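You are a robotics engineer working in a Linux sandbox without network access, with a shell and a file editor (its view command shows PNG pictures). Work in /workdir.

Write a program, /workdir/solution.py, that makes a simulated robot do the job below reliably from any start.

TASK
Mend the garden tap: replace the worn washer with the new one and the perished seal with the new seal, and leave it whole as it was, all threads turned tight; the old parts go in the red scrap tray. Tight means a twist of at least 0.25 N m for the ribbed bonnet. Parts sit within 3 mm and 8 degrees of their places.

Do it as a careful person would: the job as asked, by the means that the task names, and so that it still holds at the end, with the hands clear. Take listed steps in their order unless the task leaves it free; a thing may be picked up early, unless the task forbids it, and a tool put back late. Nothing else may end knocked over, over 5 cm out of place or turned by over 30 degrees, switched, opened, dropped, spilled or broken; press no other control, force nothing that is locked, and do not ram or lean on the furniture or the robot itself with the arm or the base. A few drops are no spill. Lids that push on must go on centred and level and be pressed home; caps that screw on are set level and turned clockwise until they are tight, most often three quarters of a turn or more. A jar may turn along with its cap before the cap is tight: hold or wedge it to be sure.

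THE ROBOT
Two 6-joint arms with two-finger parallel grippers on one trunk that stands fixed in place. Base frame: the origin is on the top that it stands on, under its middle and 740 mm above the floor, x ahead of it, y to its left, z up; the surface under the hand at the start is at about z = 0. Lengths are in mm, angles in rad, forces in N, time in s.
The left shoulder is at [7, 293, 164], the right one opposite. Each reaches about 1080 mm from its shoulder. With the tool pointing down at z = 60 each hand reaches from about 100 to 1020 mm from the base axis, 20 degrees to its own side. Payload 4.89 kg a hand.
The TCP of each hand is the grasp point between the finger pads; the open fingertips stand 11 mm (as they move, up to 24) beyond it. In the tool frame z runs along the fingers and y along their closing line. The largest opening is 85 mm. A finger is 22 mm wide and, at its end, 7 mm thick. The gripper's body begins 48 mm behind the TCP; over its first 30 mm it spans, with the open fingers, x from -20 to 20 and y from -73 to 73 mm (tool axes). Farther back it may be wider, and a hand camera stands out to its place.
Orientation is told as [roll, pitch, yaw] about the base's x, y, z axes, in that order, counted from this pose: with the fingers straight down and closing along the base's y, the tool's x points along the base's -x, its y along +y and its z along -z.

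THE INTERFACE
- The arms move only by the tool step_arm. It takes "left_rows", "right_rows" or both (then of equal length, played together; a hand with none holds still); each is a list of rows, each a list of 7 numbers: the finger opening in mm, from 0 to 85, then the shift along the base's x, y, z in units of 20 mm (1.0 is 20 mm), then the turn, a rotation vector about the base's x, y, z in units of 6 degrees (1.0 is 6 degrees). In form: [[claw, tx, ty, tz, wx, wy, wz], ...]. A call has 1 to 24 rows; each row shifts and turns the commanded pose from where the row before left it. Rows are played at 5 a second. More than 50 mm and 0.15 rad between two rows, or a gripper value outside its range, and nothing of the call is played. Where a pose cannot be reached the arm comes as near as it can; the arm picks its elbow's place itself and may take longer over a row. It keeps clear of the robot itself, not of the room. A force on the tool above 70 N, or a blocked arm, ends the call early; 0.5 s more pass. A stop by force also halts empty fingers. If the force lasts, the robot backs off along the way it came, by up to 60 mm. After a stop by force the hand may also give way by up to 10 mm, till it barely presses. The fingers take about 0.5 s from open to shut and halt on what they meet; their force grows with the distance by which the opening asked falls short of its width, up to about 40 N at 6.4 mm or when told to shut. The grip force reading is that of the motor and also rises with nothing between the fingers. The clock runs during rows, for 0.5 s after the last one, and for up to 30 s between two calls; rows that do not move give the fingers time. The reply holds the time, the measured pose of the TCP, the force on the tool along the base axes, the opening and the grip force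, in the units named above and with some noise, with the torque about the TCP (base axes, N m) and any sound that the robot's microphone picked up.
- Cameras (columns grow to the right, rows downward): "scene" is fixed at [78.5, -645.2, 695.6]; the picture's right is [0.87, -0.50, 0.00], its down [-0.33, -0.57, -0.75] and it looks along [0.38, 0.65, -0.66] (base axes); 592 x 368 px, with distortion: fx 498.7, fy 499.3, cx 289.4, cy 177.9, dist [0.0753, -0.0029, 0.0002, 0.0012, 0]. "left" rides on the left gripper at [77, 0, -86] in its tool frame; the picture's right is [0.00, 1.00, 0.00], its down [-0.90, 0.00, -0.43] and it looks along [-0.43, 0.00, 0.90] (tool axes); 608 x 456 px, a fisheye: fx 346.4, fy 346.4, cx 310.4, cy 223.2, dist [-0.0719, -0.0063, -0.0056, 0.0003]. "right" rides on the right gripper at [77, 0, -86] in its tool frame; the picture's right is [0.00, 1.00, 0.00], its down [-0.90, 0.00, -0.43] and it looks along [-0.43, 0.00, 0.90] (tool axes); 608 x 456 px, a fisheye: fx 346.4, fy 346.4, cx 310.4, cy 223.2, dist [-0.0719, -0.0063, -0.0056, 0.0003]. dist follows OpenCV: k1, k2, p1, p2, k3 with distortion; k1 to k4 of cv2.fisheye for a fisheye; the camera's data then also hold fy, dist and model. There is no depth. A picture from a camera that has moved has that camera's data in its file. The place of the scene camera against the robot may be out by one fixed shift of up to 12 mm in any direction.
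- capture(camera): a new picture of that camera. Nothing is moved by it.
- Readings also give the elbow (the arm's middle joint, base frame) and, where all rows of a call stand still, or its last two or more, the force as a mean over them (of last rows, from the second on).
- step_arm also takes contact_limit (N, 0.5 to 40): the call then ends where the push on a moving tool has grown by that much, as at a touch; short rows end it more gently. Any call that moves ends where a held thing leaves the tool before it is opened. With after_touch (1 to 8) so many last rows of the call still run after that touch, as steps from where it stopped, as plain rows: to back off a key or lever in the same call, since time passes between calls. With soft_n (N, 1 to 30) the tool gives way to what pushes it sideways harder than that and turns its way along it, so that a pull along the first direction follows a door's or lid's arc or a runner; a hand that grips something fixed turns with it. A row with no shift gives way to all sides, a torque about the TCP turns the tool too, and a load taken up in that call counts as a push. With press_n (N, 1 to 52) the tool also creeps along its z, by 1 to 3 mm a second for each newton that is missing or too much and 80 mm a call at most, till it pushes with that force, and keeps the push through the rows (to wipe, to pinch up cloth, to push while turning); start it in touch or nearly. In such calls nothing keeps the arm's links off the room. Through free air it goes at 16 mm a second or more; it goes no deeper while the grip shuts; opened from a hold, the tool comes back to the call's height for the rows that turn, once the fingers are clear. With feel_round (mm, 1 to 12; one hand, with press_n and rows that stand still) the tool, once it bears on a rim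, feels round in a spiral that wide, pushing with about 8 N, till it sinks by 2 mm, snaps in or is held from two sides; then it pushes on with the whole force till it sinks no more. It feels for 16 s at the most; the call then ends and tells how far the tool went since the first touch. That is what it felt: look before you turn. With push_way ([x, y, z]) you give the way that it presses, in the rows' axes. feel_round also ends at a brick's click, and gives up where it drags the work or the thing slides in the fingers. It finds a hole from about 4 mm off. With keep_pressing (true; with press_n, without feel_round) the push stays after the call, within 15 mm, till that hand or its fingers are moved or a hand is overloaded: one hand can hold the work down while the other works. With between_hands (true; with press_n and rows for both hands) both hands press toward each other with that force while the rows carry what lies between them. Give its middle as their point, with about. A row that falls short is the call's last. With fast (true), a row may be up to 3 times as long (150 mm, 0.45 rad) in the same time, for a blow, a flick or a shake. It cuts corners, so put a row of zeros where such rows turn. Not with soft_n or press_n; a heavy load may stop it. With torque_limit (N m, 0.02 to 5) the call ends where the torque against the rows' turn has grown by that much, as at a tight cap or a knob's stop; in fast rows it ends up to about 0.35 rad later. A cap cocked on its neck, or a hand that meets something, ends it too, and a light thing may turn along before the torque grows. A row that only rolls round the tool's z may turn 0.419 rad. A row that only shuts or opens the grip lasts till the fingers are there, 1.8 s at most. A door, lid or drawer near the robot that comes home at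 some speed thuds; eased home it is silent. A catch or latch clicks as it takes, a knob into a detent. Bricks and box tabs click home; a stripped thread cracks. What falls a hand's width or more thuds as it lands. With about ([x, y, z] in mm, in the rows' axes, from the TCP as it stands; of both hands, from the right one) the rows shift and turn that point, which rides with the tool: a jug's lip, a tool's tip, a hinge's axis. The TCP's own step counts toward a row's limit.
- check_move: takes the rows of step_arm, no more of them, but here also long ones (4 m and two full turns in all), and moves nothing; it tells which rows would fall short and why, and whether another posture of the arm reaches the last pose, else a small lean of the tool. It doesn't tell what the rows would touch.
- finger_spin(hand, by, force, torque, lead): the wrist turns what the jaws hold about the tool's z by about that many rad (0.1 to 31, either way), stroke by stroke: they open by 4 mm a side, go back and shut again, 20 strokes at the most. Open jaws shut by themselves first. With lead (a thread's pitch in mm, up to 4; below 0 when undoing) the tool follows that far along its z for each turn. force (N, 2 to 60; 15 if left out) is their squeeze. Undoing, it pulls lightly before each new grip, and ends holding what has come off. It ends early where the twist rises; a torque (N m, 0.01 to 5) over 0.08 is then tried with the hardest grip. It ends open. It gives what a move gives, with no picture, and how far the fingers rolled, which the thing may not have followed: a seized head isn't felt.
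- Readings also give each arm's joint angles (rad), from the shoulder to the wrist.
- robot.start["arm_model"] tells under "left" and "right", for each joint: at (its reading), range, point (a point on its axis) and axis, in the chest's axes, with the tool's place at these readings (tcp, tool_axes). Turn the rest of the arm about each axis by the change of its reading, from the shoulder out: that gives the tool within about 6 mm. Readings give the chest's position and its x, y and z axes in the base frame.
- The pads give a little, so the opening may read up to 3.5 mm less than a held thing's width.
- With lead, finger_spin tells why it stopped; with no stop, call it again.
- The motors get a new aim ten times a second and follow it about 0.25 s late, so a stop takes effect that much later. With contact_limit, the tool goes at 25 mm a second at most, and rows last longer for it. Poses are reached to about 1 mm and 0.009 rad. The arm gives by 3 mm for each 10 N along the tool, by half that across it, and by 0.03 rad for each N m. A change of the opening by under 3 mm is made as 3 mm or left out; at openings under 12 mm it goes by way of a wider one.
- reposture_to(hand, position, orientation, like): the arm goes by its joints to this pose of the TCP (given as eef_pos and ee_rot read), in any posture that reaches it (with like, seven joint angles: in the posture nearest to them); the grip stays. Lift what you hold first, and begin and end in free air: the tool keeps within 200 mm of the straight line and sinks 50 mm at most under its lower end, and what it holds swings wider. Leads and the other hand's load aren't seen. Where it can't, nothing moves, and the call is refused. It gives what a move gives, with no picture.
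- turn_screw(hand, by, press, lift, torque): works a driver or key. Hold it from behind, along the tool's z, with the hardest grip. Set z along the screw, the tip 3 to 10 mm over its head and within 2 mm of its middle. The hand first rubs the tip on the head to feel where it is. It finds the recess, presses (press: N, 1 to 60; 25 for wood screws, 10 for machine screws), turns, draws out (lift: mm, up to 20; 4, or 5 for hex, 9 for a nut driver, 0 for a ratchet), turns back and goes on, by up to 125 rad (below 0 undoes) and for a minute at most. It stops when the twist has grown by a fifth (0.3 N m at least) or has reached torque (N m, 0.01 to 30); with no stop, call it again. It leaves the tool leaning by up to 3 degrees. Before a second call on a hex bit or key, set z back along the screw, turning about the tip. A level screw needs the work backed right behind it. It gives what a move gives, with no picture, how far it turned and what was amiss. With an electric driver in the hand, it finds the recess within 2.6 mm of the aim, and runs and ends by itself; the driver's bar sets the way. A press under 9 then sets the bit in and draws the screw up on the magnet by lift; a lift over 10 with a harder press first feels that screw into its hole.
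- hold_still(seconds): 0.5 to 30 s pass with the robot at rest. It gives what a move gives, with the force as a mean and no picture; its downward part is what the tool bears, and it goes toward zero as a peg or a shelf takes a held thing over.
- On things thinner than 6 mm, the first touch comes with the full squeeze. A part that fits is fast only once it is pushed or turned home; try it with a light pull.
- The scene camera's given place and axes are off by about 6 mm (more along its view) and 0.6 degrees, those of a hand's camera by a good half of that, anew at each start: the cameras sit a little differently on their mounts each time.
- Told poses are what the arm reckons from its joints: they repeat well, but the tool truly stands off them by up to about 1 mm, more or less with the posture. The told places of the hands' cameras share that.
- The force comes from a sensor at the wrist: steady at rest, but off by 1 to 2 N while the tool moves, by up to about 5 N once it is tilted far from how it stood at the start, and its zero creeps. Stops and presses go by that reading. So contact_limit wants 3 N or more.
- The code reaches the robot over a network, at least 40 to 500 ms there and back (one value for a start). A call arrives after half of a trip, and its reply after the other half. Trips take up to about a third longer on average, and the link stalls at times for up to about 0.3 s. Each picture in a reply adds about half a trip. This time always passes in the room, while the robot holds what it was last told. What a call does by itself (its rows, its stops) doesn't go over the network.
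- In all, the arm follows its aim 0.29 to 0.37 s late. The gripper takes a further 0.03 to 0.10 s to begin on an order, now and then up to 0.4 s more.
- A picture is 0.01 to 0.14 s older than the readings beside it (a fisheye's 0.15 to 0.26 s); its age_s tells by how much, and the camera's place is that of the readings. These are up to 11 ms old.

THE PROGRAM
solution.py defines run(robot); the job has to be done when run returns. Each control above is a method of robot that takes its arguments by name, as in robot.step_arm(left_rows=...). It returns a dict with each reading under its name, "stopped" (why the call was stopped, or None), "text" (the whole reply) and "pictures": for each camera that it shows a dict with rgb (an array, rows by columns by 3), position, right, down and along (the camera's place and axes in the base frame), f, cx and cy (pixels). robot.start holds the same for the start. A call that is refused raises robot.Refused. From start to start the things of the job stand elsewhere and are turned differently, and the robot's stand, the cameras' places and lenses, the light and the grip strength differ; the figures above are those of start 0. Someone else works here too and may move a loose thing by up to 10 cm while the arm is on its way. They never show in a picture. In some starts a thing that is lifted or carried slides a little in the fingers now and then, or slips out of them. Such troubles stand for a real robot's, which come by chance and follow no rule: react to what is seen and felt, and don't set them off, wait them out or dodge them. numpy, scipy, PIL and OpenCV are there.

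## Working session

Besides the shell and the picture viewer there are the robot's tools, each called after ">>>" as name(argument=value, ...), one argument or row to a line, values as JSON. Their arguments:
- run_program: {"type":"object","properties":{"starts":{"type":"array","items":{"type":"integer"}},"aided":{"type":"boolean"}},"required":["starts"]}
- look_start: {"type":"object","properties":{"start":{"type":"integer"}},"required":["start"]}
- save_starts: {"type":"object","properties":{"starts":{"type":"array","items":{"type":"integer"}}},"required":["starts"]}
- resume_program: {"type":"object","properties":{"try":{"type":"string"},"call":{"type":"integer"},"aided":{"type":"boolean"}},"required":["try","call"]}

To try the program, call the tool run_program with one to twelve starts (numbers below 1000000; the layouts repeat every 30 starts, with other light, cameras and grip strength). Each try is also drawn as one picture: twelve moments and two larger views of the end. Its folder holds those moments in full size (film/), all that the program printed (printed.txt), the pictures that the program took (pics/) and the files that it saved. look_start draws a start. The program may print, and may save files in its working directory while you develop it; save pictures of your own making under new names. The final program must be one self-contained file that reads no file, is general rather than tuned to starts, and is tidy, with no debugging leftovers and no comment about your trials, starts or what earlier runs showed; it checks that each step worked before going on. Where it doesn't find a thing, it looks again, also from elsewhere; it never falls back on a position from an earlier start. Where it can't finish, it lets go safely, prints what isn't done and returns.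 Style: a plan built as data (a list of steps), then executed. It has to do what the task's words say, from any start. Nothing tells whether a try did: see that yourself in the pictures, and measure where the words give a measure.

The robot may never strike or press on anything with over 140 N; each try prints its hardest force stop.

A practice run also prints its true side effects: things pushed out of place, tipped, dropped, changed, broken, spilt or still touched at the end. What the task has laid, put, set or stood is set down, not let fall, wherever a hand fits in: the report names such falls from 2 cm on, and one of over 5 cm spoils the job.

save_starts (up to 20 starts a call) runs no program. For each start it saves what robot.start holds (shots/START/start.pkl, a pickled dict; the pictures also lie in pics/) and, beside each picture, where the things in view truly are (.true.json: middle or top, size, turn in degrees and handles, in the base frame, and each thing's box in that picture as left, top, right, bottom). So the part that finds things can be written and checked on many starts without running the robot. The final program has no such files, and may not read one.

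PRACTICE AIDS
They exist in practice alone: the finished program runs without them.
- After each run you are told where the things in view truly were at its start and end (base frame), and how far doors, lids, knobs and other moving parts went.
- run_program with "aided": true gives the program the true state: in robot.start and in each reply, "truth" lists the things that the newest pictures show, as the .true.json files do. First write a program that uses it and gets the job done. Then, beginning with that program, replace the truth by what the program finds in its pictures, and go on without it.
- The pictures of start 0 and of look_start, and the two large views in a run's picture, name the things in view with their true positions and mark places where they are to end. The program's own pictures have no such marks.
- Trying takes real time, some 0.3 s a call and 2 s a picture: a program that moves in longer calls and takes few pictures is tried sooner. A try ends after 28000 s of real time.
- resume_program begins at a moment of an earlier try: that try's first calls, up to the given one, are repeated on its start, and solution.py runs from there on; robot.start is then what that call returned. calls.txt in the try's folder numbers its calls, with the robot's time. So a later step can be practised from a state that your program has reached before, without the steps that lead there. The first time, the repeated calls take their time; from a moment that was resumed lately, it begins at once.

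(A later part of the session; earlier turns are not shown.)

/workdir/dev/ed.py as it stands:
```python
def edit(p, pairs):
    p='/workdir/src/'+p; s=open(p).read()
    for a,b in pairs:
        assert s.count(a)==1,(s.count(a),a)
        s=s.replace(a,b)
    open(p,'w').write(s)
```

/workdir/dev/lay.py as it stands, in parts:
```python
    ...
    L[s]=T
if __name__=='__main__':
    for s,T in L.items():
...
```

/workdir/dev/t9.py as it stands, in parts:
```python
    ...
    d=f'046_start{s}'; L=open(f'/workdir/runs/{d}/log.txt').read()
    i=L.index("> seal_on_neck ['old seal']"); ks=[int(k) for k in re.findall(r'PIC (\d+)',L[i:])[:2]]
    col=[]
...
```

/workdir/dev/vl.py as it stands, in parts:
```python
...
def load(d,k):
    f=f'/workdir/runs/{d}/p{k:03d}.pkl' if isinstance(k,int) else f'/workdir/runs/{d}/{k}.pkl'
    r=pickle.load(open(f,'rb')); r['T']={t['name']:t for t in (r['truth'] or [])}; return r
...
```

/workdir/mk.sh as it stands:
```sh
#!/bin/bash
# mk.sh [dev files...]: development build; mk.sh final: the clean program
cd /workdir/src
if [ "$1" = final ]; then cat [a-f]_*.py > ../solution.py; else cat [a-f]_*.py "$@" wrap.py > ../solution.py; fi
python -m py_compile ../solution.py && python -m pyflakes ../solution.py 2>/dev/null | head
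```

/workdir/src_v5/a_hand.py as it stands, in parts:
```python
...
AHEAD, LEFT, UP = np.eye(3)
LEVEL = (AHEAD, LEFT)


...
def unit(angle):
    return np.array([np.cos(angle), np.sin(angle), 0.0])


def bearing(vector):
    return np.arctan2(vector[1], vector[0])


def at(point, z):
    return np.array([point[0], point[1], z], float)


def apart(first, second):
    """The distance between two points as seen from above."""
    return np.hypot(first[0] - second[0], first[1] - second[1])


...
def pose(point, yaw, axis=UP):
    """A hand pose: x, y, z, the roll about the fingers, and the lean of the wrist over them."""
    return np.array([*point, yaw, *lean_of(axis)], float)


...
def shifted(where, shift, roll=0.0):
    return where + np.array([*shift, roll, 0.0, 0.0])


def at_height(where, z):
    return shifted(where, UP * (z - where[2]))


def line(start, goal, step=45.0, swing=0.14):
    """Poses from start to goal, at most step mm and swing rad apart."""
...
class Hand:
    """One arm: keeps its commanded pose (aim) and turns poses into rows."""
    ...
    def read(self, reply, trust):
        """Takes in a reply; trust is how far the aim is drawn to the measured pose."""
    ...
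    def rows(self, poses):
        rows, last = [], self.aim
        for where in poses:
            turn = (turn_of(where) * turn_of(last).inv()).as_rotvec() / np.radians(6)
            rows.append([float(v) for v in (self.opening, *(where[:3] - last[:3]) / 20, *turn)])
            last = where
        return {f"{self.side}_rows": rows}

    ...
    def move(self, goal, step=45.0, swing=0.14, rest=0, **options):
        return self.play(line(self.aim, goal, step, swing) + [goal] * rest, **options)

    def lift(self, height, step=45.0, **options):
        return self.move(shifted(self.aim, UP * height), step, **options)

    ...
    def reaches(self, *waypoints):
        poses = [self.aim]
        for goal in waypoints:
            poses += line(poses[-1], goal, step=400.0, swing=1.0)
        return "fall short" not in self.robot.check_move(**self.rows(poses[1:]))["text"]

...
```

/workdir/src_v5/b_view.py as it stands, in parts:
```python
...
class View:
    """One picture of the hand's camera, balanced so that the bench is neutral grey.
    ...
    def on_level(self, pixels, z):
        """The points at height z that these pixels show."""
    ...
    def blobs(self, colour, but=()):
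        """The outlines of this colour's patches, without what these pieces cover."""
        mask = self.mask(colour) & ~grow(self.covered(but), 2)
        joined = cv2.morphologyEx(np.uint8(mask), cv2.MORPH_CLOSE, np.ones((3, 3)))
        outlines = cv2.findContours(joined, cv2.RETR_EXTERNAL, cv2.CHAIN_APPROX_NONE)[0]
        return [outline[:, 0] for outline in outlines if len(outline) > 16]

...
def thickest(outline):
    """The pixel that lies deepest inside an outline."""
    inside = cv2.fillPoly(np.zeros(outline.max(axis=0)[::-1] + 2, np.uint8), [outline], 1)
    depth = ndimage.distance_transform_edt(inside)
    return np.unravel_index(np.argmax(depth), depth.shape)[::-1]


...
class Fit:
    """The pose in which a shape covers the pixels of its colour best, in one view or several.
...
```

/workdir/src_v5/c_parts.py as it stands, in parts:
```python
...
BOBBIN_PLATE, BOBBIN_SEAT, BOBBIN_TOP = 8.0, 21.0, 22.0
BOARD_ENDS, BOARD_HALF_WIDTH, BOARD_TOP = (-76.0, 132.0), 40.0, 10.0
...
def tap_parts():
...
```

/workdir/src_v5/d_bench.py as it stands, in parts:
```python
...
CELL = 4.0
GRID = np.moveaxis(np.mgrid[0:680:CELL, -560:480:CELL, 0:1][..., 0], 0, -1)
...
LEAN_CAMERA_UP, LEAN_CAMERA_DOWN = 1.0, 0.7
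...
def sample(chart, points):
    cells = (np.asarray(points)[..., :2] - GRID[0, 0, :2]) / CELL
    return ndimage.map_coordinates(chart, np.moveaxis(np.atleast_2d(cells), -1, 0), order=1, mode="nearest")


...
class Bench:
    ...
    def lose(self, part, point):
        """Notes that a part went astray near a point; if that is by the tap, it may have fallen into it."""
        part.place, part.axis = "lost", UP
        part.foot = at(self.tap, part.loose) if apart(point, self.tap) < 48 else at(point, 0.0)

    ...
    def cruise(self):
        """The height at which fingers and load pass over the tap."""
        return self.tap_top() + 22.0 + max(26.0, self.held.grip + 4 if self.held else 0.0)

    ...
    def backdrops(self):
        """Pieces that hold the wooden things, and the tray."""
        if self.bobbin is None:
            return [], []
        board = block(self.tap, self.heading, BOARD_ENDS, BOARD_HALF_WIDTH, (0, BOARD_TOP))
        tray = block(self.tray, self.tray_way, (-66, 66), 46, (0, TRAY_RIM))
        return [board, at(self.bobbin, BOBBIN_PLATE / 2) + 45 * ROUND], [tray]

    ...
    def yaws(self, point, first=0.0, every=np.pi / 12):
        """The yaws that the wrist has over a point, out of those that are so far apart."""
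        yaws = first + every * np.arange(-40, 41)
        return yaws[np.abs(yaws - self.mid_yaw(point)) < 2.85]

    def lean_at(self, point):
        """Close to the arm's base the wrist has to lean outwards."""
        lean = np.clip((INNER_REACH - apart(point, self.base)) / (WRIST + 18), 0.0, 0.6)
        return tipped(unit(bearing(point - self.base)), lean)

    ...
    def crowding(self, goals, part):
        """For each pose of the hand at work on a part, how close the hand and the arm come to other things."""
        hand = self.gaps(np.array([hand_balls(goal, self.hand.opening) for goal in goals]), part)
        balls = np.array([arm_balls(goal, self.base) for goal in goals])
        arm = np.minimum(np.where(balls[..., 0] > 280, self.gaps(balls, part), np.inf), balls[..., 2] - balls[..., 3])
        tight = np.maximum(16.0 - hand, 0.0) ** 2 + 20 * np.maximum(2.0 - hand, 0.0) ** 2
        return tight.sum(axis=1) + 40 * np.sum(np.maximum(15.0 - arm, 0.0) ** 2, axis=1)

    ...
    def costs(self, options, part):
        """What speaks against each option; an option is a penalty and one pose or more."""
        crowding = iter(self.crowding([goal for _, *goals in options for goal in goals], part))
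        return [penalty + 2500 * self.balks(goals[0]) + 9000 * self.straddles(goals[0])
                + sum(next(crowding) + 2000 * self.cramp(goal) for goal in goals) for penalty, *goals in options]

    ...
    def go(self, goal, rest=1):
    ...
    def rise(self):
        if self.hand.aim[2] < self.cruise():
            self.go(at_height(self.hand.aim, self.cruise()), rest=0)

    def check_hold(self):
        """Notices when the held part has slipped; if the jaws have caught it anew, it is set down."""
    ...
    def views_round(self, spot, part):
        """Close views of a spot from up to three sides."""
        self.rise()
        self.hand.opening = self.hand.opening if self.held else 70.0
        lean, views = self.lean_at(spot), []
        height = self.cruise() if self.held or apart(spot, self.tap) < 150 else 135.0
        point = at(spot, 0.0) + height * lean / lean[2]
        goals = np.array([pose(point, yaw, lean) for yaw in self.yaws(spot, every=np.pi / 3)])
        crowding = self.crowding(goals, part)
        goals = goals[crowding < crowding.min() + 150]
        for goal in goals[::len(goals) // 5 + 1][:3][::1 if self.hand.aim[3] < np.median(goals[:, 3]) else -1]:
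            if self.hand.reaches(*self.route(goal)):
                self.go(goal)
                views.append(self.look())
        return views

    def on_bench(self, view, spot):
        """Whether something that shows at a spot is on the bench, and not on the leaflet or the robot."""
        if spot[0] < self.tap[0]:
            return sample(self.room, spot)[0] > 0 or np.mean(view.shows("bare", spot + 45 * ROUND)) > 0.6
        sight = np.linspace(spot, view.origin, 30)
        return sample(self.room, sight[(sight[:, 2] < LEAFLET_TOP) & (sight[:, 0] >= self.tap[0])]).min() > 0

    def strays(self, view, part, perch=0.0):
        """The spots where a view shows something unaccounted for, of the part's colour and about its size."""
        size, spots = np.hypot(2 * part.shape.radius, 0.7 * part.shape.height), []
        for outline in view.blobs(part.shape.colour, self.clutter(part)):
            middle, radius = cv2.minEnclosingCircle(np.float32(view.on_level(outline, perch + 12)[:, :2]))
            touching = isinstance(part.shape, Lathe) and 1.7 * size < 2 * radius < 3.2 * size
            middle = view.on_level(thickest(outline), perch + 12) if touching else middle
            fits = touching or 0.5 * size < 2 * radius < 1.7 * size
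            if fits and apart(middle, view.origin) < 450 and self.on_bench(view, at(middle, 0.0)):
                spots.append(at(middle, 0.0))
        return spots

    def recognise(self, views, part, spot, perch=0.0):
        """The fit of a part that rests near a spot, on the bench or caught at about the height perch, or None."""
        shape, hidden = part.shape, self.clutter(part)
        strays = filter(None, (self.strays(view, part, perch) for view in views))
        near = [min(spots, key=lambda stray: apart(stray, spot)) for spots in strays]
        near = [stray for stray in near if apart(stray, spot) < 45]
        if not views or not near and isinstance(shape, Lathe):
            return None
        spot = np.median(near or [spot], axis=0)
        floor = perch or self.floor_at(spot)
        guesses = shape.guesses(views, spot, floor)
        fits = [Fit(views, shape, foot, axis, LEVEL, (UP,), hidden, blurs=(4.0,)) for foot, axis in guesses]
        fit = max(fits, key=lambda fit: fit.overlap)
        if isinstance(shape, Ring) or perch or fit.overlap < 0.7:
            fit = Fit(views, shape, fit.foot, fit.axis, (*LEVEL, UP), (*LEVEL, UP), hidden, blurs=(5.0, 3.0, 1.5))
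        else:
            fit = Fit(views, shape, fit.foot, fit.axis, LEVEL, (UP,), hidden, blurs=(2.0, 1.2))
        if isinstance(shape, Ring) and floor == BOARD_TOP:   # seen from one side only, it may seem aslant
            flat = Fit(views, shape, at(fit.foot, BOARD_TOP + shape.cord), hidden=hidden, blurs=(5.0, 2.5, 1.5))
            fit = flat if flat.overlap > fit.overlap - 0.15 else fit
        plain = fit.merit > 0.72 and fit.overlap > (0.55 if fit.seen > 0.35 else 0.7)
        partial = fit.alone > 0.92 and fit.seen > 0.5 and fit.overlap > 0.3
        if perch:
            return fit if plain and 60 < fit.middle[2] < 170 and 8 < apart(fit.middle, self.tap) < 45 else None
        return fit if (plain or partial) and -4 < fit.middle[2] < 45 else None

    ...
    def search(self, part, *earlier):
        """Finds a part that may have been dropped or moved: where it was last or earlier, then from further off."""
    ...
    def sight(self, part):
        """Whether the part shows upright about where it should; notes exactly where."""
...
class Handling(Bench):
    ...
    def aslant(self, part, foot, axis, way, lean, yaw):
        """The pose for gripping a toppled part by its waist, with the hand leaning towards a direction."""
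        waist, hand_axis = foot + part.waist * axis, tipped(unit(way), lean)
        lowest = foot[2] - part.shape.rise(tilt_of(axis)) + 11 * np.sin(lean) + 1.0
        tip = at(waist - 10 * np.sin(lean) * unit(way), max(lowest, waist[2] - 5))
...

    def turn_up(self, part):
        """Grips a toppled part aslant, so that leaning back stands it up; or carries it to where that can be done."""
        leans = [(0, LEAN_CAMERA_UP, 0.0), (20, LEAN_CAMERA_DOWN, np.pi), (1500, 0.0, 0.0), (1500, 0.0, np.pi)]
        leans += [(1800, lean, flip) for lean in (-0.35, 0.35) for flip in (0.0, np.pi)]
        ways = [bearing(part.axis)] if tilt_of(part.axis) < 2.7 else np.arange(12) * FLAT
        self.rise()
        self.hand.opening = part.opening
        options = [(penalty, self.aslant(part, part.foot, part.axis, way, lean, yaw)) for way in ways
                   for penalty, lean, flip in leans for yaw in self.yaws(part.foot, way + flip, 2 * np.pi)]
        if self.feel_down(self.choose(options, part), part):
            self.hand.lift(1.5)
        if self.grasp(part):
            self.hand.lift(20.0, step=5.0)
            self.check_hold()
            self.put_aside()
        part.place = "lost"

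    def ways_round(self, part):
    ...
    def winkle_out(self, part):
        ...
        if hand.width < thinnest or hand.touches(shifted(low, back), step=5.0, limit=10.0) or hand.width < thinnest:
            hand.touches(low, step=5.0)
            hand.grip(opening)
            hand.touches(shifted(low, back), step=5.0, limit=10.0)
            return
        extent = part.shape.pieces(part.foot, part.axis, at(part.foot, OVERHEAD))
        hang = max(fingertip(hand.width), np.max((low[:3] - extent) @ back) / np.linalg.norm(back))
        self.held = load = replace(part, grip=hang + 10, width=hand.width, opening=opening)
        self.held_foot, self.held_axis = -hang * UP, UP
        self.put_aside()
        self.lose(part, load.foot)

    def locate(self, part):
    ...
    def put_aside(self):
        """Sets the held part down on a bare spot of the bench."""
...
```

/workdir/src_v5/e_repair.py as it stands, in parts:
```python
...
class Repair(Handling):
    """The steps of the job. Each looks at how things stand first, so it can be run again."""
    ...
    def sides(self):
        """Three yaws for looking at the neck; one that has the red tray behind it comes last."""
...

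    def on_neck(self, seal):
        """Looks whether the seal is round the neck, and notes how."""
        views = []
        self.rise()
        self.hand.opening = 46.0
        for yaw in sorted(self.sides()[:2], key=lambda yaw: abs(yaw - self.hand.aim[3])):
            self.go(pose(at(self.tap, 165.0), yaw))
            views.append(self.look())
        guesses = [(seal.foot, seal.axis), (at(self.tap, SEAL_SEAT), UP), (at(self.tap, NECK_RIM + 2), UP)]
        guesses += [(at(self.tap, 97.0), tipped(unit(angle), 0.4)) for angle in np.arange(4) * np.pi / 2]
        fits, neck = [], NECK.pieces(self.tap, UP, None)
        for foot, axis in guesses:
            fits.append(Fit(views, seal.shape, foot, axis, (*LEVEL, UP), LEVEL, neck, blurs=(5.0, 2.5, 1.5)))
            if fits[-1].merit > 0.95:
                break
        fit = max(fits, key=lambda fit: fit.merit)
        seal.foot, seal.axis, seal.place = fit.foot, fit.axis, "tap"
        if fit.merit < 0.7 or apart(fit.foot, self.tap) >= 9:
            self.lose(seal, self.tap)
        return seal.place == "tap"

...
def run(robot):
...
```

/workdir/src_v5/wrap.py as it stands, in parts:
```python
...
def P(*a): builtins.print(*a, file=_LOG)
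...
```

```bash
cd /workdir && grep -n "STATE\|SURVEY\|slipped\|<!" runs/090_start480/log.txt runs/090_start497/log.txt | cut -c1-200; cat runs/089_start480/pics/252_right.json; python - <<'E'
import pickle,numpy as np,glob
for s in (480,497):
    for f in sorted(glob.glob(f'/workdir/runs/090_start{s}/state*.pkl'))[1:8]:
        st=pickle.load(open(f,'rb'))
        print(f[-12:],{n:(p['place'],np.round(p['foot']).tolist()) for n,p in st['parts'].items() if p['place']!='tap'})
E
```

```text
runs/090_start480/log.txt:5:STATE after stow_left_arm call 3
runs/090_start480/log.txt:31:SURVEY [ 3.96 -0.45  4.34] [ 0.12 -0.08 -0.12] [267.69 -50.13   0.  ] 1.5707963267948966 [288.26 199.87   4.  ] [ 306.49 -209.76   21.  ] [427.55 -39.33   0.  ]
runs/090_start480/log.txt:32:STATE after survey call 27
runs/090_start480/log.txt:57:STATE after take_off call 39
runs/090_start480/log.txt:115:STATE after unscrew_bonnet call 83
runs/090_start480/log.txt:142:STATE after take_off call 97
runs/090_start480/log.txt:203:STATE after raise_new_seal call 129
runs/090_start480/log.txt:240:STATE after scrap_worn_washer call 144
runs/090_start480/log.txt:291:STATE after scrap_old_seal call 177
runs/090_start480/log.txt:351:STATE after hang_new_seal call 209
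runs/090_start480/log.txt:376:STATE after drop_in call 220
runs/090_start480/log.txt:404:STATE after drop_in call 238
runs/090_start480/log.txt:405:STATE after seat_new_seal call 238
runs/090_start480/log.txt:430:STATE after drop_in call 249
runs/090_start480/log.txt:487:STATE after screw_on_bonnet call 290
runs/090_start480/log.txt:521:STATE after press_on_handwheel call 308
runs/090_start480/log.txt:525:STATE after stand_clear call 310
runs/090_start497/log.txt:5:STATE after stow_left_arm call 3
runs/090_start497/log.txt:31:SURVEY [-0.09 -2.73 -3.75] [-0.16 -0.21 -0.4 ] [217.99 -49.42   0.  ] 1.5707963267948966 [237.99 200.37   4.  ] [ 219.4  -211.07   21.  ] [  93.93 -209.8     0.  ]
runs/090_start497/log.txt:32:STATE after survey call 27
runs/090_start497/log.txt:59:STATE after take_off call 41
runs/090_start497/log.txt:116:STATE after unscrew_bonnet call 84
runs/090_start497/log.txt:143:STATE after take_off call 98
runs/090_start497/log.txt:204:STATE after raise_new_seal call 130
runs/090_start497/log.txt:241:STATE after scrap_worn_washer call 145
runs/090_start497/log.txt:291:STATE after scrap_old_seal call 177
runs/090_start497/log.txt:354:STATE after hang_new_seal call 212
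runs/090_start497/log.txt:383:STATE after drop_in call 227
runs/090_start497/log.txt:430:STATE after drop_in call 260
runs/090_start497/log.txt:431:STATE after seat_new_seal call 260
runs/090_start497/log.txt:461:STATE after drop_in call 276
{"position": [356.8, -203.7, 221.3], "right": [-0.004, 1.0, 0.0014], "down": [0.9025, 0.003, 0.4307], "along": [0.4307, 0.0029, -0.9025], "f": 346.4, "cx": 310.4, "cy": 223.2, "fy": 346.4, "dist": [-0.0719, -0.0063, -0.0056, 0.0003], "model": "fisheye", "age_s": 0.222}state027.pkl {'new washer': ('bench', [428.0, -39.0, 0.0]), 'new seal': ('bench', [306.0, -210.0, 21.0])}
state039.pkl {'handwheel': ('bench', [180.0, -108.0, 0.0]), 'new washer': ('bench', [428.0, -39.0, 0.0]), 'new seal': ('bench', [306.0, -210.0, 21.0])}
state083.pkl {'handwheel': ('bench', [180.0, -108.0, 0.0]), 'bonnet': ('bench', [168.0, -16.0, 0.0]), 'new washer': ('bench', [428.0, -39.0, 0.0]), 'new seal': ('bench', [306.0, -210.0, 21.0])}
state097.pkl {'handwheel': ('bench', [180.0, -108.0, 0.0]), 'bonnet': ('bench', [168.0, -16.0, 0.0]), 'spindle': ('bench', [364.0, -95.0, 0.0]), 'new washer': ('bench', [428.0, -39.0, 0.0]), 'new seal': ('bench', [306.0, -210.0, 21.0])}
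state129.pkl {'handwheel': ('bench', [180.0, -108.0, 0.0]), 'bonnet': ('bench', [168.0, -16.0, 0.0]), 'spindle': ('bench', [364.0, -95.0, 0.0]), 'worn washer': ('bench', [307.0, -209.0, 22.0]), 'new washer': ('bench', [428.0, -39.0, 0.0]), 'new seal': ('bench', [306.0, -209.0, 23.0])}
state144.pkl {'handwheel': ('bench', [180.0, -108.0, 0.0]), 'bonnet': ('bench', [168.0, -16.0, 0.0]), 'spindle': ('bench', [364.0, -95.0, 0.0]), 'worn washer': ('tray', [289.0, 230.0, 4.0]), 'new washer': ('bench', [428.0, -39.0, 0.0]), 'new seal': ('bench', [306.0, -209.0, 23.0])}
state177.pkl {'handwheel': ('bench', [180.0, -108.0, 0.0]), 'bonnet': ('bench', [168.0, -16.0, 0.0]), 'spindle': ('bench', [364.0, -95.0, 0.0]), 'worn washer': ('tray', [289.0, 230.0, 4.0]), 'new washer': ('bench', [428.0, -39.0, 0.0]), 'old seal': ('tray', [287.0, 175.0, 6.0]), 'new seal': ('bench', [306.0, -209.0, 23.0])}
state027.pkl {'new washer': ('bench', [94.0, -210.0, 0.0]), 'new seal': ('bench', [219.0, -211.0, 21.0])}
state041.pkl {'handwheel': ('bench', [320.0, -24.0, 0.0]), 'new washer': ('bench', [94.0, -210.0, 0.0]), 'new seal': ('bench', [219.0, -211.0, 21.0])}
state084.pkl {'handwheel': ('bench', [320.0, -24.0, 0.0]), 'bonnet': ('bench', [128.0, -104.0, 0.0]), 'new washer': ('bench', [94.0, -210.0, 0.0]), 'new seal': ('bench', [219.0, -211.0, 21.0])}
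state098.pkl {'handwheel': ('bench', [320.0, -24.0, 0.0]), 'bonnet': ('bench', [128.0, -104.0, 0.0]), 'spindle': ('bench', [312.0, -112.0, 0.0]), 'new washer': ('bench', [94.0, -210.0, 0.0]), 'new seal': ('bench', [219.0, -211.0, 21.0])}
state130.pkl {'handwheel': ('bench', [320.0, -24.0, 0.0]), 'bonnet': ('bench', [128.0, -104.0, 0.0]), 'spindle': ('bench', [312.0, -112.0, 0.0]), 'worn washer': ('bench', [219.0, -210.0, 22.0]), 'new washer': ('bench', [94.0, -210.0, 0.0]), 'new seal': ('bench', [219.0, -210.0, 23.0])}
state145.pkl {'handwheel': ('bench', [320.0, -24.0, 0.0]), 'bonnet': ('bench', [128.0, -104.0, 0.0]), 'spindle': ('bench', [312.0, -112.0, 0.0]), 'worn washer': ('tray', [237.0, 231.0, 4.0]), 'new washer': ('bench', [94.0, -210.0, 0.0]), 'new seal': ('bench', [219.0, -210.0, 23.0])}
state177.pkl {'handwheel': ('bench', [320.0, -24.0, 0.0]), 'bonnet': ('bench', [128.0, -104.0, 0.0]), 'spindle': ('bench', [312.0, -112.0, 0.0]), 'worn washer': ('tray', [237.0, 231.0, 4.0]), 'new washer': ('bench', [94.0, -210.0, 0.0]), 'old seal': ('tray', [237.0, 175.0, 6.0]), 'new seal': ('bench', [219.0, -210.0, 23.0])}
```

```bash
cd /workdir && cat > dev/n1.py <<'E'
import sys,json,pickle,types,numpy as np,cv2
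np.set_printoptions(suppress=True,precision=2,linewidth=200)
src=''.join(open(f'/workdir/src/{f}').read() for f in ('a_hand.py','b_view.py','c_parts.py','d_bench.py','e_repair.py'))
exec(src)
def job_from(path):
    st=pickle.load(open(path,'rb')); job=Repair.__new__(Repair); job.parts=tap_parts()
    for n,d in st.pop('parts').items(): vars(job.parts[n]).update({k:d[k] for k in ('foot','axis','twist','place')})
    job.hand=types.SimpleNamespace(aim=st.pop('aim'),opening=st.pop('opening'),reaches=lambda *a:True); st.pop('held'); job.held=None
    for k in ('free','room'): st[k]=np.float64(st[k])
    vars(job).update(st); return job
def view_of(job,run,k):
    p=json.load(open(f'/workdir/runs/{run}/pics/{k:03d}_right.json')); p['rgb']=cv2.imread(f'/workdir/runs/{run}/pics/{k:03d}_right.png')[:,:,::-1]
    return View(p,job.mount,[],*job.backdrops())
def chart_png(job,out,marks=()):
    im=np.zeros(job.room.shape+(3,),np.uint8)
    im[...,1]=np.clip(job.free*3,0,255); im[...,2]=np.where(job.room<0,200,0); im[...,0]=np.clip(job.room,0,255)
    im=cv2.resize(im,None,fx=3,fy=3,interpolation=cv2.INTER_NEAREST)
    for m in marks:
        c=((np.array(m[:2])-GRID[0,0,:2])/CELL*3+1)[::-1]; cv2.circle(im,tuple(int(v) for v in c),4,(255,255,255),-1)
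    cv2.imwrite(out,im[::-1,::-1])
E
cat > dev/n2.py <<'E'
exec(open('/workdir/dev/n1.py').read())
job=job_from('/workdir/runs/090_start480/state177.pkl')
b,s=job.parts['bonnet'],job.parts['spindle']; b.foot,s.foot=s.foot,b.foot
seal=job.parts['new seal']; job.lose(seal,job.tap)
for k in (232,234,238,241,244,249,252,264,273,277,280,284):
    v=view_of(job,'089_start480',k); print(k,v.origin,[ (x,sample(job.room,x)) for x in job.strays(v,seal)])
v=view_of(job,'089_start480',252)
f=Fit([v],seal.shape,at(v.on_level([608-190/0.62,456-(1010-849)/0.62],2.2),2.2),blurs=(5,2.5,1.2)); print(f.foot,f.merit,f.overlap,sample(job.room,f.foot))
r=job.recognise([v],seal,f.foot); print(r and (r.foot,r.axis,r.merit,r.overlap))
print('edge',v.on_level([[608-190/0.62,456-(992-849)/0.62],[608-30/0.62,456-(982-849)/0.62]],0))
chart_png(job,'/workdir/v/c1.png',[f.foot,job.tap])
job=job_from('/workdir/runs/090_start497/state084.pkl'); sp=job.parts['spindle']; job.lose(sp,job.tap)
for k in (120,123,126,130,133,137,140,146,153,156,159,164):
    v=view_of(job,'089_start497',k); print(k,v.origin,[ (x,sample(job.room,x)) for x in job.strays(v,sp)])
print(sample(job.room,np.array([[416,-78,0],[400,-78,0],[390,-78,0]])))
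chart_png(job,'/workdir/v/c2.png',[(416,-78),job.tap])
cv2.imwrite('/workdir/v/c.png',np.hstack([cv2.imread('/workdir/v/c1.png'),cv2.imread('/workdir/v/c2.png')]))
E
python dev/n2.py
```

```text
232 [192.17 -46.33 247.3 ] [(array([ 431.57, -200.18,    0.  ]), array([24.43]))]
234 [271.27  24.67 247.08] [(array([ 433.64, -197.7 ,    0.  ]), array([22.36]))]
238 [308.59  13.15 237.89] [(array([ 435.88, -197.53,    0.  ]), array([20.12]))]
241 [191.86 -46.73 238.  ] []
244 [ 301.33 -117.7   238.1 ] []
249 [191.35 -46.82 412.5 ] [(array([ 434.  , -202.95,    0.  ]), array([22.]))]
252 [ 358.24 -199.72  217.2 ] [(array([ 436.56, -205.98,    0.  ]), array([19.44]))]
264 [288.46  23.46 252.79] [(array([ 437.28, -197.71,    0.  ]), array([18.72]))]
273 [404.72  82.86 237.79] [(array([ 439.99, -194.62,    0.  ]), array([16.01]))]
277 [288.06  22.98 237.51] [(array([ 436.08, -197.29,    0.  ]), array([19.92]))]
280 [398.54 -48.01 237.49] []
284 [ 362.16 -202.83  217.4 ] [(array([ 438.69, -205.89,    0.  ]), array([17.31]))]
[ 440.08 -206.26    2.2 ] 1.0 0.8169014084507042 [15.92]
(array([ 437.92, -206.11,    5.65]), array([-0.66,  0.04,  0.75]), np.float64(1.0), np.float64(0.8519968676585747))
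edge [[ 463.05 -205.53    0.  ]
 [ 478.94   33.56    0.  ]]
120 [323.89 -19.63 257.71] [(array([ 222.53, -203.38,    0.  ]), array([173.9]))]
123 [202.12 -89.7  257.61] [(array([402.54, -78.17,   0.  ]), array([9.46])), (array([ 239.62, -211.74,    0.  ]), array([156.4]))]
126 [ 321.91 -159.99  257.72] []
130 [199.91 -90.08 418.5 ] [(array([244.1 ,   3.49,   0.  ]), array([152.1])), (array([239.16, -79.96,   0.  ]), array([165.63]))]
133 [280.06  -9.42 257.91] [(array([ 223.76, -200.04,    0.  ]), array([172.99]))]
137 [158.72 -78.99 257.82] [(array([401.74, -78.75,   0.  ]), array([10.26])), (array([ 214.07, -199.34,    0.  ]), array([182.09]))]
140 [ 280.63 -148.69  257.3 ] [(array([401.96, -77.45,   0.  ]), array([10.04]))]
146 [203.82 -65.87 258.02] [(array([402.72, -78.9 ,   0.  ]), array([9.28]))]
153 [ 249.22 -189.8   419.31] [(array([233.9 , -64.15,   0.  ]), array([154.15]))]
156 [ 109.32 -170.19  418.01] [(array([400.14, -79.02,   0.  ]), array([11.86]))]
159 [319.02 -78.79 223.52] []
164 [119.92 130.11 418.51] []
[-8. 12. 22.]
```

```bash
cd /workdir && cat > src/x11.py <<'E'

def dev_run(robot):
    hand = Hand(robot, 'right')
    P(robot.start['text'][:900])
    a = hand.aim
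    for name, g in [('up5', shifted(a, 5*UP)), ('up40', shifted(a, 40*UP)), ('up100', shifted(a, 100*UP)), ('out20', shifted(a, 20*AHEAD)), ('left20', shifted(a, 20*LEFT)), ('down10', shifted(a, -10*UP)),
                    ('upright', pose(a[:3], a[3])), ('upright+100', pose(a[:3]+100*UP, a[3]))]:
        P(name, robot.r.check_move(**hand.rows(line(a, g, 400, 1.0)))['text'])
    hand.lift(90.0); P(hand.text[:900])
E
./mk.sh x11.py
```

```text
(no output)
```

>>> resume_program(
  try="089_start480",
  call=252,
  aided=true,
)

```text
start 480: the program ran to its end; ended at 510 s after 9 calls; force stops 0; side effects: none; picture: runs/091_start480/film.png
truly, at the start (base frame, mm): new washer middle [427.0, -39.0, 16.0], turned 81.0 degrees; new seal middle [307.0, -209.0, 21.0], turned -127.0 degrees; brass spindle middle [268.0, -50.0, 125.0], turned -90.0 degrees; ribbed bonnet middle [268.0, -50.0, 110.0], turned -90.0 degrees; blue handwheel middle [268.0, -50.0, 152.0], turned -90.0 degrees; perished seal middle [268.0, -50.0, 90.0], turned -90.0 degrees; tap scrap top [288.0, 200.0, 4.0], turned -90.0 degrees; garden tap leaflet middle [560.0, -97.0, 133.0], turned -92.0 degrees; red scrap tray middle [288.0, 200.0, 11.0], turned -90.0 degrees; lid middle [678.0, 430.0, 153.0], turned -90.0 degrees; steel parts dish middle [648.0, -570.0, 21.0], turned -90.0 degrees
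truly, at the end (base frame, mm):
```

```bash
cd /workdir && cat runs/091_start480/log.txt
```

```text
time: 505.0
left_eef_pos: [300.2, -10.2, 949.1]
left_ee_rot: [-3.128, -1.241, 2.278]
left_wrist_force: [1.3, 0.7, -0.4]
left_torque: [0.01, -0.16, -0.24]
left_width: 85.2
left_finger_force: 0.0
left_joint angles: [0.726, -0.168, 0.0, 1.222, 2.957, 1.456, 0.045]
left_elbow: [2.0, 462.1, 582.9]
right_eef_pos: [408.9, -213.0, 52.6]
right_ee_rot: [0.005, -0.7, 0.227]
right_wrist_force: [1.6, 0.9, -0.3]
right_torque: [-0.06, 0.2, -0.09]
right_width: 30.8
right_finger_force: 0.0
right_joint angles: [0.173, 0.333, 0.0, 2.787, 3.821, 1.531, -0.042]
right_elbow: [196.2, -388.9, 566.0]
right hand out of reach, approached as far as the arm can: row 8 (row 8: the arm would meet the robot's body; short by 3.0 mm and 0.0 rad)
right joints allow a turn about the tool's z of: [2.967, -2.967]
chest position: [-0.1, 0.1, 164.0]
chest axes: [[1.0, 0.0, 0.0], [0.0, 1.0, 0.0], [0.0, 0.0, 1.0]]
up5 every row is in reach
up40 right hand would fall short: row 1 (row 1: the arm would meet the robot's body; short by 36.0 mm and 0.0 rad; another posture of the arm reaches the last pose)
up100 right hand would fall short: row 1 (row 1: the arm would meet the robot's body; short by 96.0 mm and 0.0 rad; another posture of the arm reaches the last pose)
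out20 every row is in reach
left20 every row is in reach
down10 every row is in reach
upright every row is in reach
upright+100 every row is in reach
  #1 step2 t510 [408.8, -213.1, 55.7] [0.005, -0.698, 0.227] F [1.1, 0.8, -0.3] Tz -0.12 w 30.8  ["right hand out of reach, approached as far as the arm can: row 1 (row 1: the arm would meet the robot's body; "]
time: 509.5
left_eef_pos: [300.2, -10.2, 949.1]
left_ee_rot: [-3.128, -1.241, 2.278]
left_wrist_force: [1.3, 0.6, -0.6]
left_torque: [-0.01, -0.18, -0.24]
left_width: 85.2
left_finger_force: 0.0
left_joint angles: [0.726, -0.168, 0.0, 1.222, 2.957, 1.456, 0.045]
left_elbow: [2.0, 462.1, 582.9]
right_eef_pos: [408.8, -213.1, 55.7]
right_ee_rot: [0.005, -0.698, 0.227]
right_wrist_force: [1.1, 0.8, -0.3]
right_torque: [-0.06, 0.12, -0.12]
right_width: 30.8
right_finger_force: 0.1
right_joint angles: [0.173, 0.314, 0.0, 2.787, 3.8, 1.531, -0.042]
right_elbow: [188.0, -390.8, 568.1]
right hand out of reach, approached as far as the arm can: row 1 (row 1: the arm would meet the robot's body; short by 42.0 mm and 0.0 rad)
right joints allow a turn about the tool's z of: [2.967, -2.967]
chest position: [-0.1, 0.1, 164.0]
chest axes: [[1.0, 0.0, 0.0], [0.0, 1.0, 0.0], [0.0, 0.0, 1.0]]
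```

```bash
cd /workdir && cat > dev/n3.py <<'E'
exec(open('/workdir/dev/n1.py').read())
import glob,os
from multiprocessing import Pool
def one(run):
    sts=sorted(glob.glob(run+'/state*.pkl'))
    if len(sts)<2: return []
    job=job_from(sts[1]); out=[]
    if job.room.min()>=0: return []
    job.base=np.array([7,-293,0.])
    for f in sorted(glob.glob(run+'/p*.pkl'))[::2]:
        r=pickle.load(open(f,'rb')); v=View(r['pic'],job.mount,[],*job.backdrops())
        T=[t['centre'] for t in (r['truth'] or []) if 'centre' in t and 'leaflet' not in t['name']]
        for name in ('spindle','bonnet','new washer','handwheel','new seal','old seal','worn washer'):
            part=job.parts[name]; size=np.hypot(2*part.shape.radius,0.7*part.shape.height)
            for outline in v.blobs(part.shape.colour):
                rim=v.on_level(outline,12); middle,radius=cv2.minEnclosingCircle(np.float32(rim[:,:2]))
                touching=isinstance(part.shape,Lathe) and 1.7*size<2*radius<3.2*size
                middle=v.on_level(thickest(outline),12) if touching else middle
                if not(touching or 0.5*size<2*radius<1.7*size) or apart(middle,v.origin)>450 or middle[0]<job.tap[0]+70: continue
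                rooms=sample(job.room,rim); best=at(rim[np.argmax(rooms)],0)
                if sample(job.room,at(middle,0))[0]>25: continue
                old=job.on_bench(v,at(middle,0.)); new=job.on_bench(v,best)
                true=any(apart(c,middle)<25 for c in T)
                out.append((run[-8:],f[-8:-4],name,bool(old),bool(new),float(rooms.max()),true,float(v.origin[2]),np.round(middle[:2]).tolist()))
    return out
runs=sorted(glob.glob('/workdir/runs/086_*')+glob.glob('/workdir/runs/077_*')+glob.glob('/workdir/runs/090_*'))
with Pool(4) as p: R=sum(p.map(one,runs),[])
pickle.dump(R,open('/tmp/R.pkl','wb'))
for true in (False,True):
    S=[r for r in R if r[6]==true]
    print('true' if true else 'false',len(S),'old',sum(r[3] for r in S),[(m,sum(r[4] and r[5]>m for r in S)) for m in (0,4,8,12,16)])
for r in R:
    if not r[6] and r[4] and not r[3] and r[5]>8: print(r)
E
nproc; time python dev/n3.py | head -70
```

```text
2
false 14592 old 91 [(0, 841), (4, 363), (8, 96), (12, 69), (16, 61)]
true 115 old 35 [(0, 72), (4, 67), (8, 65), (12, 29), (16, 17)]
('start420', 'p087', 'old seal', False, True, 9.675523484680454, False, 413.39289438633267, [570.0, -385.0])
('start425', 'p055', 'old seal', False, True, 10.690860594901887, False, 196.7489603567013, [500.0, -58.0])
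('start427', 'p031', 'worn washer', False, True, 14.775675458499734, False, 262.65217914462403, [418.0, -86.0])
('start430', 'p067', 'old seal', False, True, 16.283549647375878, False, 413.81068697994976, [628.0, -400.0])
('start436', 'p029', 'old seal', False, True, 8.75202895116621, False, 221.80096558492207, [402.0, -32.0])
('start436', 'p129', 'old seal', False, True, 8.059389700580127, False, 222.30033790235439, [400.0, -25.0])
('start436', 'p161', 'old seal', False, True, 10.002370517677377, False, 243.30192958913585, [424.0, -233.0])
('start436', 'p183', 'old seal', False, True, 9.462264467224124, False, 221.89899691838067, [384.0, 111.0])
('start444', 'p087', 'spindle', False, True, 8.059548399552396, False, 193.0403304846122, [382.0, -177.0])
('start444', 'p087', 'bonnet', False, True, 8.059548399552396, False, 193.0403304846122, [382.0, -177.0])
('start444', 'p087', 'new washer', False, True, 8.059548399552396, False, 193.0403304846122, [382.0, -177.0])
('start450', 'p029', 'spindle', False, True, 49.93732489697754, False, 261.6516610598954, [485.0, -43.0])
('start450', 'p029', 'bonnet', False, True, 49.93732489697754, False, 261.6516610598954, [485.0, -43.0])
('start450', 'p035', 'spindle', False, True, 50.397058926032116, False, 261.05731400916284, [483.0, -43.0])
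('start450', 'p035', 'bonnet', False, True, 50.397058926032116, False, 261.05731400916284, [483.0, -43.0])
('start456', 'p053', 'old seal', False, True, 8.115463718394949, False, 257.60005449714856, [318.0, -84.0])
('start466', 'p011', 'old seal', False, True, 10.74345539857984, False, 290.72087358935715, [404.0, 39.0])
('start466', 'p015', 'spindle', False, True, 8.05866576630386, False, 265.1165305309487, [436.0, -174.0])
('start466', 'p015', 'bonnet', False, True, 8.05866576630386, False, 265.1165305309487, [436.0, -174.0])
('start466', 'p015', 'new washer', False, True, 8.05866576630386, False, 265.1165305309487, [422.0, -174.0])
('start466', 'p071', 'spindle', False, True, 9.072011251248512, False, 192.21960171890296, [424.0, -132.0])
('start466', 'p071', 'bonnet', False, True, 9.072011251248512, False, 192.21960171890296, [424.0, -132.0])
('start466', 'p071', 'new washer', False, True, 9.072011251248512, False, 192.21960171890296, [424.0, -132.0])
('start473', 'p003', 'old seal', False, True, 8.892563686802873, False, 419.40745371099104, [414.0, -105.0])
('start473', 'p035', 'old seal', False, True, 9.051418482586314, False, 419.0068576085489, [412.0, -106.0])
('start476', 'p013', 'old seal', False, True, 10.068364958859092, False, 221.97606959008573, [426.0, -166.0])
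real	1m49.603s
user	2m37.003s
sys	0m2.337s
```

```bash
cd /workdir && python - <<'E'
exec(open('/workdir/dev/ed.py').read())
edit('d_bench.py',[
('''        if self.hand.aim[2] < self.cruise():
            self.go(at_height(self.hand.aim, self.cruise()), rest=0)
''','''        """Goes up to the cruising height; where the arm is too folded for that, the hand straightens on the way."""
        goal = at_height(self.hand.aim, self.cruise())
        if self.hand.aim[2] < goal[2] and np.hypot(*goal[4:]) > 0.2 and not self.hand.reaches(goal):
            self.hand.move(pose(goal[:3], goal[3], self.lean_at(goal)), step=15.0)
            self.check_hold()
        elif self.hand.aim[2] < goal[2]:
            self.go(goal, rest=0)
'''),
('''        """Close views of a spot from up to three sides."""''','''        """Close views of a spot from up to three sides; if only one side is free, from three places there."""'''),
('''        goals = goals[crowding < crowding.min() + 150]
''','''        goals = goals[crowding < crowding.min() + 150]
        if len(goals) == 1:
            goals = np.array([shifted(goals[0], 60 * side * unit(goals[0, 3] + 2.0 * side) * side) for side in (-1, 0, 1)])
'''.replace("60 * side * unit(goals[0, 3] + 2.0 * side) * side","60 * abs(side) * unit(goals[0, 3] + 2 * side)")),
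('''    def on_bench(self, view, spot):''','''    def on_bench(self, view, spot, margin=0.0):'''),
('''            return sample(self.room, spot)[0] > 0 or np.mean''','''            return sample(self.room, spot)[0] > margin or np.mean'''),
('''(sight[:, 0] >= self.tap[0])]).min() > 0''','''(sight[:, 0] >= self.tap[0])]).min() > margin'''),
('''            middle, radius = cv2.minEnclosingCircle(np.float32(view.on_level(outline, perch + 12)[:, :2]))
''','''            rim = view.on_level(outline, perch + 12)
            middle, radius = cv2.minEnclosingCircle(np.float32(rim[:, :2]))
'''),
('''            if fits and apart(middle, view.origin) < 450 and self.on_bench(view, at(middle, 0.0)):
                spots.append(at(middle, 0.0))
''','''            spot, front = at(middle, 0.0), at(rim[np.argmax(sample(self.room, rim))], 0.0)   # it may lean on something
            if fits and apart(spot, view.origin) < 450 and (self.on_bench(view, spot) or self.on_bench(view, front, 8)):
                spots.append(spot)
'''),
('''        if isinstance(shape, Ring) and floor == BOARD_TOP:   # seen from one side only, it may seem aslant
            flat = Fit(views, shape, at(fit.foot, BOARD_TOP + shape.cord), hidden=hidden, blurs=(5.0, 2.5, 1.5))
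            fit = flat if flat.overlap > fit.overlap - 0.15 else fit
''','''        if isinstance(shape, Ring) and floor < BOBBIN_TOP:   # seen from one side only, it may seem aslant
            flat = Fit(views, shape, at(fit.foot, floor + shape.cord), hidden=hidden, blurs=(5.0, 2.5, 1.5))
            fit = flat if flat.overlap > fit.overlap - (0.15 if floor == BOARD_TOP else 0.05) else fit
'''),
('''            self.hand.lift(20.0, step=5.0)
            self.check_hold()
            self.put_aside()
''','''            self.hand.lift(20.0, step=5.0)
            self.check_hold()
            self.rise()
            self.put_aside()
'''),
('''        self.held_foot, self.held_axis = -hang * UP, UP
        self.put_aside()
''','''        self.held_foot, self.held_axis = -hang * UP, UP
        self.rise()
        self.put_aside()
'''),
])
E
awk 'length>120' src/d_bench.py
cat > dev/n4.py <<'E'
exec(open('/workdir/dev/n1.py').read())
job=job_from('/workdir/runs/090_start497/state084.pkl'); sp=job.parts['spindle']; job.lose(sp,job.tap)
job.hand.aim=pose((400,-80,150),0); job.hand.opening=32
V={k:view_of(job,'089_start497',k) for k in (120,123,126,133,137,140,146,159)}
for k,v in V.items(): print(k,job.strays(v,sp))
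for ks in [(159,),(159,123),(159,120,126),(159,137,140),(123,120,126)]:
    r=job.recognise([V[k] for k in ks],sp,np.array([402,-78,0.])); print(ks,r and (r.foot,r.middle,r.axis,r.merit,r.overlap))
sp.foot,sp.axis=r.foot,r.axis
leans = [(0, LEAN_CAMERA_UP, 0.0), (20, LEAN_CAMERA_DOWN, np.pi), (1500, 0.0, 0.0), (1500, 0.0, np.pi)]
leans += [(1800, lean, flip) for lean in (-0.35, 0.35) for flip in (0.0, np.pi)]
way=bearing(sp.axis)
o=[(penalty, job.aslant(sp, sp.foot, sp.axis, way, lean, yaw)) for penalty, lean, flip in leans for yaw in job.yaws(sp.foot, way + flip, 2 * np.pi)]
for c,x in zip(job.costs(o,sp),o): print(round(c),x[1])
job=job_from('/workdir/runs/090_start480/state177.pkl')
b,s=job.parts['bonnet'],job.parts['spindle']; b.foot,s.foot=s.foot,b.foot
seal=job.parts['new seal']; job.lose(seal,job.tap)
for ks in [(252,),(284,),(252,264,273)]:
    r=job.recognise([view_of(job,'089_start480',k) for k in ks],seal,np.array([436,-205,0.])); print(ks,r and (r.foot,r.axis,r.merit,r.overlap))
E
python dev/n4.py
```

```text
120 [array([ 222.53, -203.38,    0.  ]), array([424.54, -81.87,   0.  ])]
123 [array([402.54, -78.17,   0.  ]), array([ 239.62, -211.74,    0.  ])]
126 []
133 [array([ 223.76, -200.04,    0.  ]), array([428.33, -82.46,   0.  ])]
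137 [array([401.74, -78.75,   0.  ]), array([ 214.07, -199.34,    0.  ])]
140 [array([401.96, -77.45,   0.  ])]
146 [array([402.72, -78.9 ,   0.  ])]
159 [array([427.84, -76.68,   0.  ])]
(159,) (array([395.74, -78.79,  11.37]), array([425.83, -77.22,   8.67]), array([ 0.99,  0.05, -0.09]), np.float64(0.9089026915113871), np.float64(0.8210280373831775))
(159, 123) (array([396.54, -78.66,  11.37]), array([426.62, -76.98,   8.67]), array([ 0.99,  0.06, -0.09]), np.float64(0.9182146779792042), np.float64(0.8117234788149092))
(159, 120, 126) (array([397.57, -78.73,   4.81]), array([416.59, -77.24,  28.29]), array([0.63, 0.05, 0.78]), np.float64(0.949544344125302), np.float64(0.8778709442216551))
(159, 137, 140) (array([395.68, -78.54,  11.37]), array([425.76, -76.87,   8.67]), array([ 0.99,  0.06, -0.09]), np.float64(0.8043648177320563), np.float64(0.721848154167634))
(123, 120, 126) (array([396.81, -78.5 ,   5.56]), array([416.48, -77.05,  28.5 ]), array([0.65, 0.05, 0.76]), np.float64(0.9477916792362525), np.float64(0.8645905420991926))
4909656 [429.71 -76.07  38.02   0.07  -0.07   1.  ]
3590112 [426.88 -76.28  43.5    3.22  -0.05   0.7 ]
59477 [417.62 -76.96  49.24   0.07   0.     0.  ]
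229005 [417.62 -76.96  49.24   3.22   0.     0.  ]
10284 [412.69 -77.33  47.76   0.07   0.03  -0.35]
32677 [412.69 -77.33  47.76   3.22   0.03  -0.35]
1078868 [422.54 -76.6   47.76   0.07  -0.03   0.35]
1533842 [422.54 -76.6   47.76   3.22  -0.03   0.35]
(252,) (array([ 440.08, -206.26,    2.2 ]), array([0., 0., 1.]), np.float64(1.0), np.float64(0.8169014084507042))
(284,) (array([ 442.15, -205.86,    2.2 ]), array([0., 0., 1.]), np.float64(1.0), np.float64(0.8184639255236618))
(252, 264, 273) (array([ 440.46, -206.29,    2.2 ]), array([0., 0., 1.]), np.float64(0.9947521865889213), np.float64(0.7598334104581213))
```

```bash
cd /workdir && python - <<'E'
exec(open('/workdir/dev/ed.py').read())
edit('d_bench.py',[
('''        if isinstance(shape, Ring) or perch or fit.overlap < 0.7:
            fit = Fit(views, shape, fit.foot, fit.axis, (*LEVEL, UP), (*LEVEL, UP), hidden, blurs=(5.0, 3.0, 1.5))
        else:
            fit = Fit(views, shape, fit.foot, fit.axis, LEVEL, (UP,), hidden, blurs=(2.0, 1.2))
        if isinstance(shape, Ring) and floor < BOBBIN_TOP:   # seen from one side only, it may seem aslant
            flat = Fit(views, shape, at(fit.foot, floor + shape.cord), hidden=hidden, blurs=(5.0, 2.5, 1.5))
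            fit = flat if flat.overlap > fit.overlap - (0.15 if floor == BOARD_TOP else 0.05) else fit
''','''        resting, fit = fit, Fit(views, shape, fit.foot, fit.axis, ANY_WAY, ANY_WAY, hidden, blurs=(5.0, 3.0, 1.5))
        if isinstance(shape, Lathe) and not perch:
            resting = Fit(views, shape, resting.foot, resting.axis, LEVEL, (UP,), hidden, blurs=(2.0, 1.2))
            fit = resting if resting.overlap > max(fit.overlap - 0.07, 0.7) else fit
        elif floor < BOBBIN_TOP:   # seen from one side only, a flat ring may seem aslant
            resting = Fit(views, shape, at(fit.foot, floor + shape.cord), hidden=hidden, blurs=(5.0, 2.5, 1.5))
            fit = resting if resting.overlap > fit.overlap - (0.15 if floor == BOARD_TOP else 0.05) else fit
'''),
])
edit('a_hand.py',[('LEVEL = (AHEAD, LEFT)\n','LEVEL, ANY_WAY = (AHEAD, LEFT), (AHEAD, LEFT, UP)\n')])
edit('e_repair.py',[('(*LEVEL, UP), LEVEL, neck','ANY_WAY, LEVEL, neck')])
E
grep -n "LEVEL, UP" src/[a-e]_*.py; python dev/n4.py | sed -n 9,13p
cat > dev/n5.py <<'E'
# old against new recognise on logged studies
import sys,glob,re,pickle,numpy as np
from multiprocessing import Pool
def load(d):
    g={}; s=open('/workdir/dev/n1.py').read().replace("/workdir/src/",f"/workdir/{d}/"); exec(s,g); return g
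OLD,NEW=load('src_v5'),load('src')
KEY={'old seal':'perished seal','handwheel':'blue handwheel','bonnet':'ribbed bonnet','spindle':'brass spindle'}
def one(run):
    out=[]; pics=[]; cur=None; state=None
    for l in open(run+'/log.txt'):
        m=re.match(r"STATE after \w+ call (\d+)",l)
        if m: state=f'{run}/state{int(m[1]):03d}.pkl'
        m=re.match(r"> study \['([a-z ]+)', \[([-\d., ]+)\]",l)
        if m: cur=(m[1],np.array(eval(m[2]))); pics=[]
        m=re.search(r" PIC (\d+)",l)
        if m: pics.append(int(m[1]))
        if l.startswith('   AT') and cur:
            name,spot=cur; cur=None
            if 'lost' in l or not pics or (name=='new seal' and 'tilt' in l and spot[2]>15): continue
            recs=[pickle.load(open(f'{run}/p{k:03d}.pkl','rb')) for k in pics]
            T=[t for r in recs for t in (r['truth'] or []) if t['name']==KEY.get(name,name)]
            if not T or T[-1]['centre'][2]>50: continue
            row=[run[-12:],pics[0],name,np.round(T[-1]['centre']).tolist(),T[-1]['tilt']]; res=[]
            for g in (OLD,NEW):
                job=g['job_from'](state); part=job.parts[name]; part.place='lost'
                views=[g['View'](r['pic'],job.mount,[],*job.backdrops()) for r in recs]
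                f=job.recognise(views,part,spot)
                res.append(f and (np.round(f.middle,1).tolist(),round(np.degrees(f.tilt)),round(float(f.overlap),2)))
            out.append((row,res))
    return out
if __name__=='__main__':
    with Pool(2) as p: R=sum(p.map(one,sorted(glob.glob('/workdir/runs/086_*'))),[])
    print(len(R))
    for row,res in R:
        if res[0]!=res[1]: print(row,res)
E
time python dev/n5.py
```

```text
(159,) (array([384.44, -78.79,  42.48]), array([414.47, -77.19,  39.27]), array([ 0.99,  0.05, -0.11]), np.float64(0.9806451612903225), np.float64(0.9173728813559322))
(159, 123) (array([390.2 , -78.9 ,  21.26]), array([420.15, -77.03,  25.13]), array([0.99, 0.06, 0.13]), np.float64(0.97178056878015), np.float64(0.8910891089108911))
(159, 120, 126) (array([397.57, -78.73,   4.81]), array([416.59, -77.24,  28.29]), array([0.63, 0.05, 0.78]), np.float64(0.949544344125302), np.float64(0.8778709442216551))
(159, 137, 140) (array([398.6 , -78.45,   4.3 ]), array([416.67, -77.23,  28.53]), array([0.6 , 0.04, 0.8 ]), np.float64(0.9717135085642776), np.float64(0.8883516483516484))
(123, 120, 126) (array([396.81, -78.5 ,   5.56]), array([416.48, -77.05,  28.5 ]), array([0.65, 0.05, 0.76]), np.float64(0.9477916792362525), np.float64(0.8645905420991926))
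84
['086_start450', 55, 'worn washer', [364.0, 38.0, 8.0], 103] [([364.1, 39.7, 8.1], 97, 0.7), ([364.1, 39.2, 7.3], 102, 0.7)]
['086_start453', 61, 'new seal', [289.0, 62.0, 2.0], 180] [([289.3, 60.7, 4.0], 0, 0.83), ([289.3, 60.8, 2.2], 0, 0.79)]
['086_start463', 41, 'new seal', [201.0, -140.0, 2.0], 180] [([201.4, -140.8, 4.4], 1, 0.79), ([201.4, -140.8, 2.2], 0, 0.77)]
['086_start476', 36, 'new seal', [255.0, -242.0, 2.0], 0] [([255.4, -241.3, 3.6], 1, 0.85), ([255.4, -241.3, 2.2], 0, 0.82)]
real	5m25.482s
user	7m21.627s
sys	0m0.916s
```

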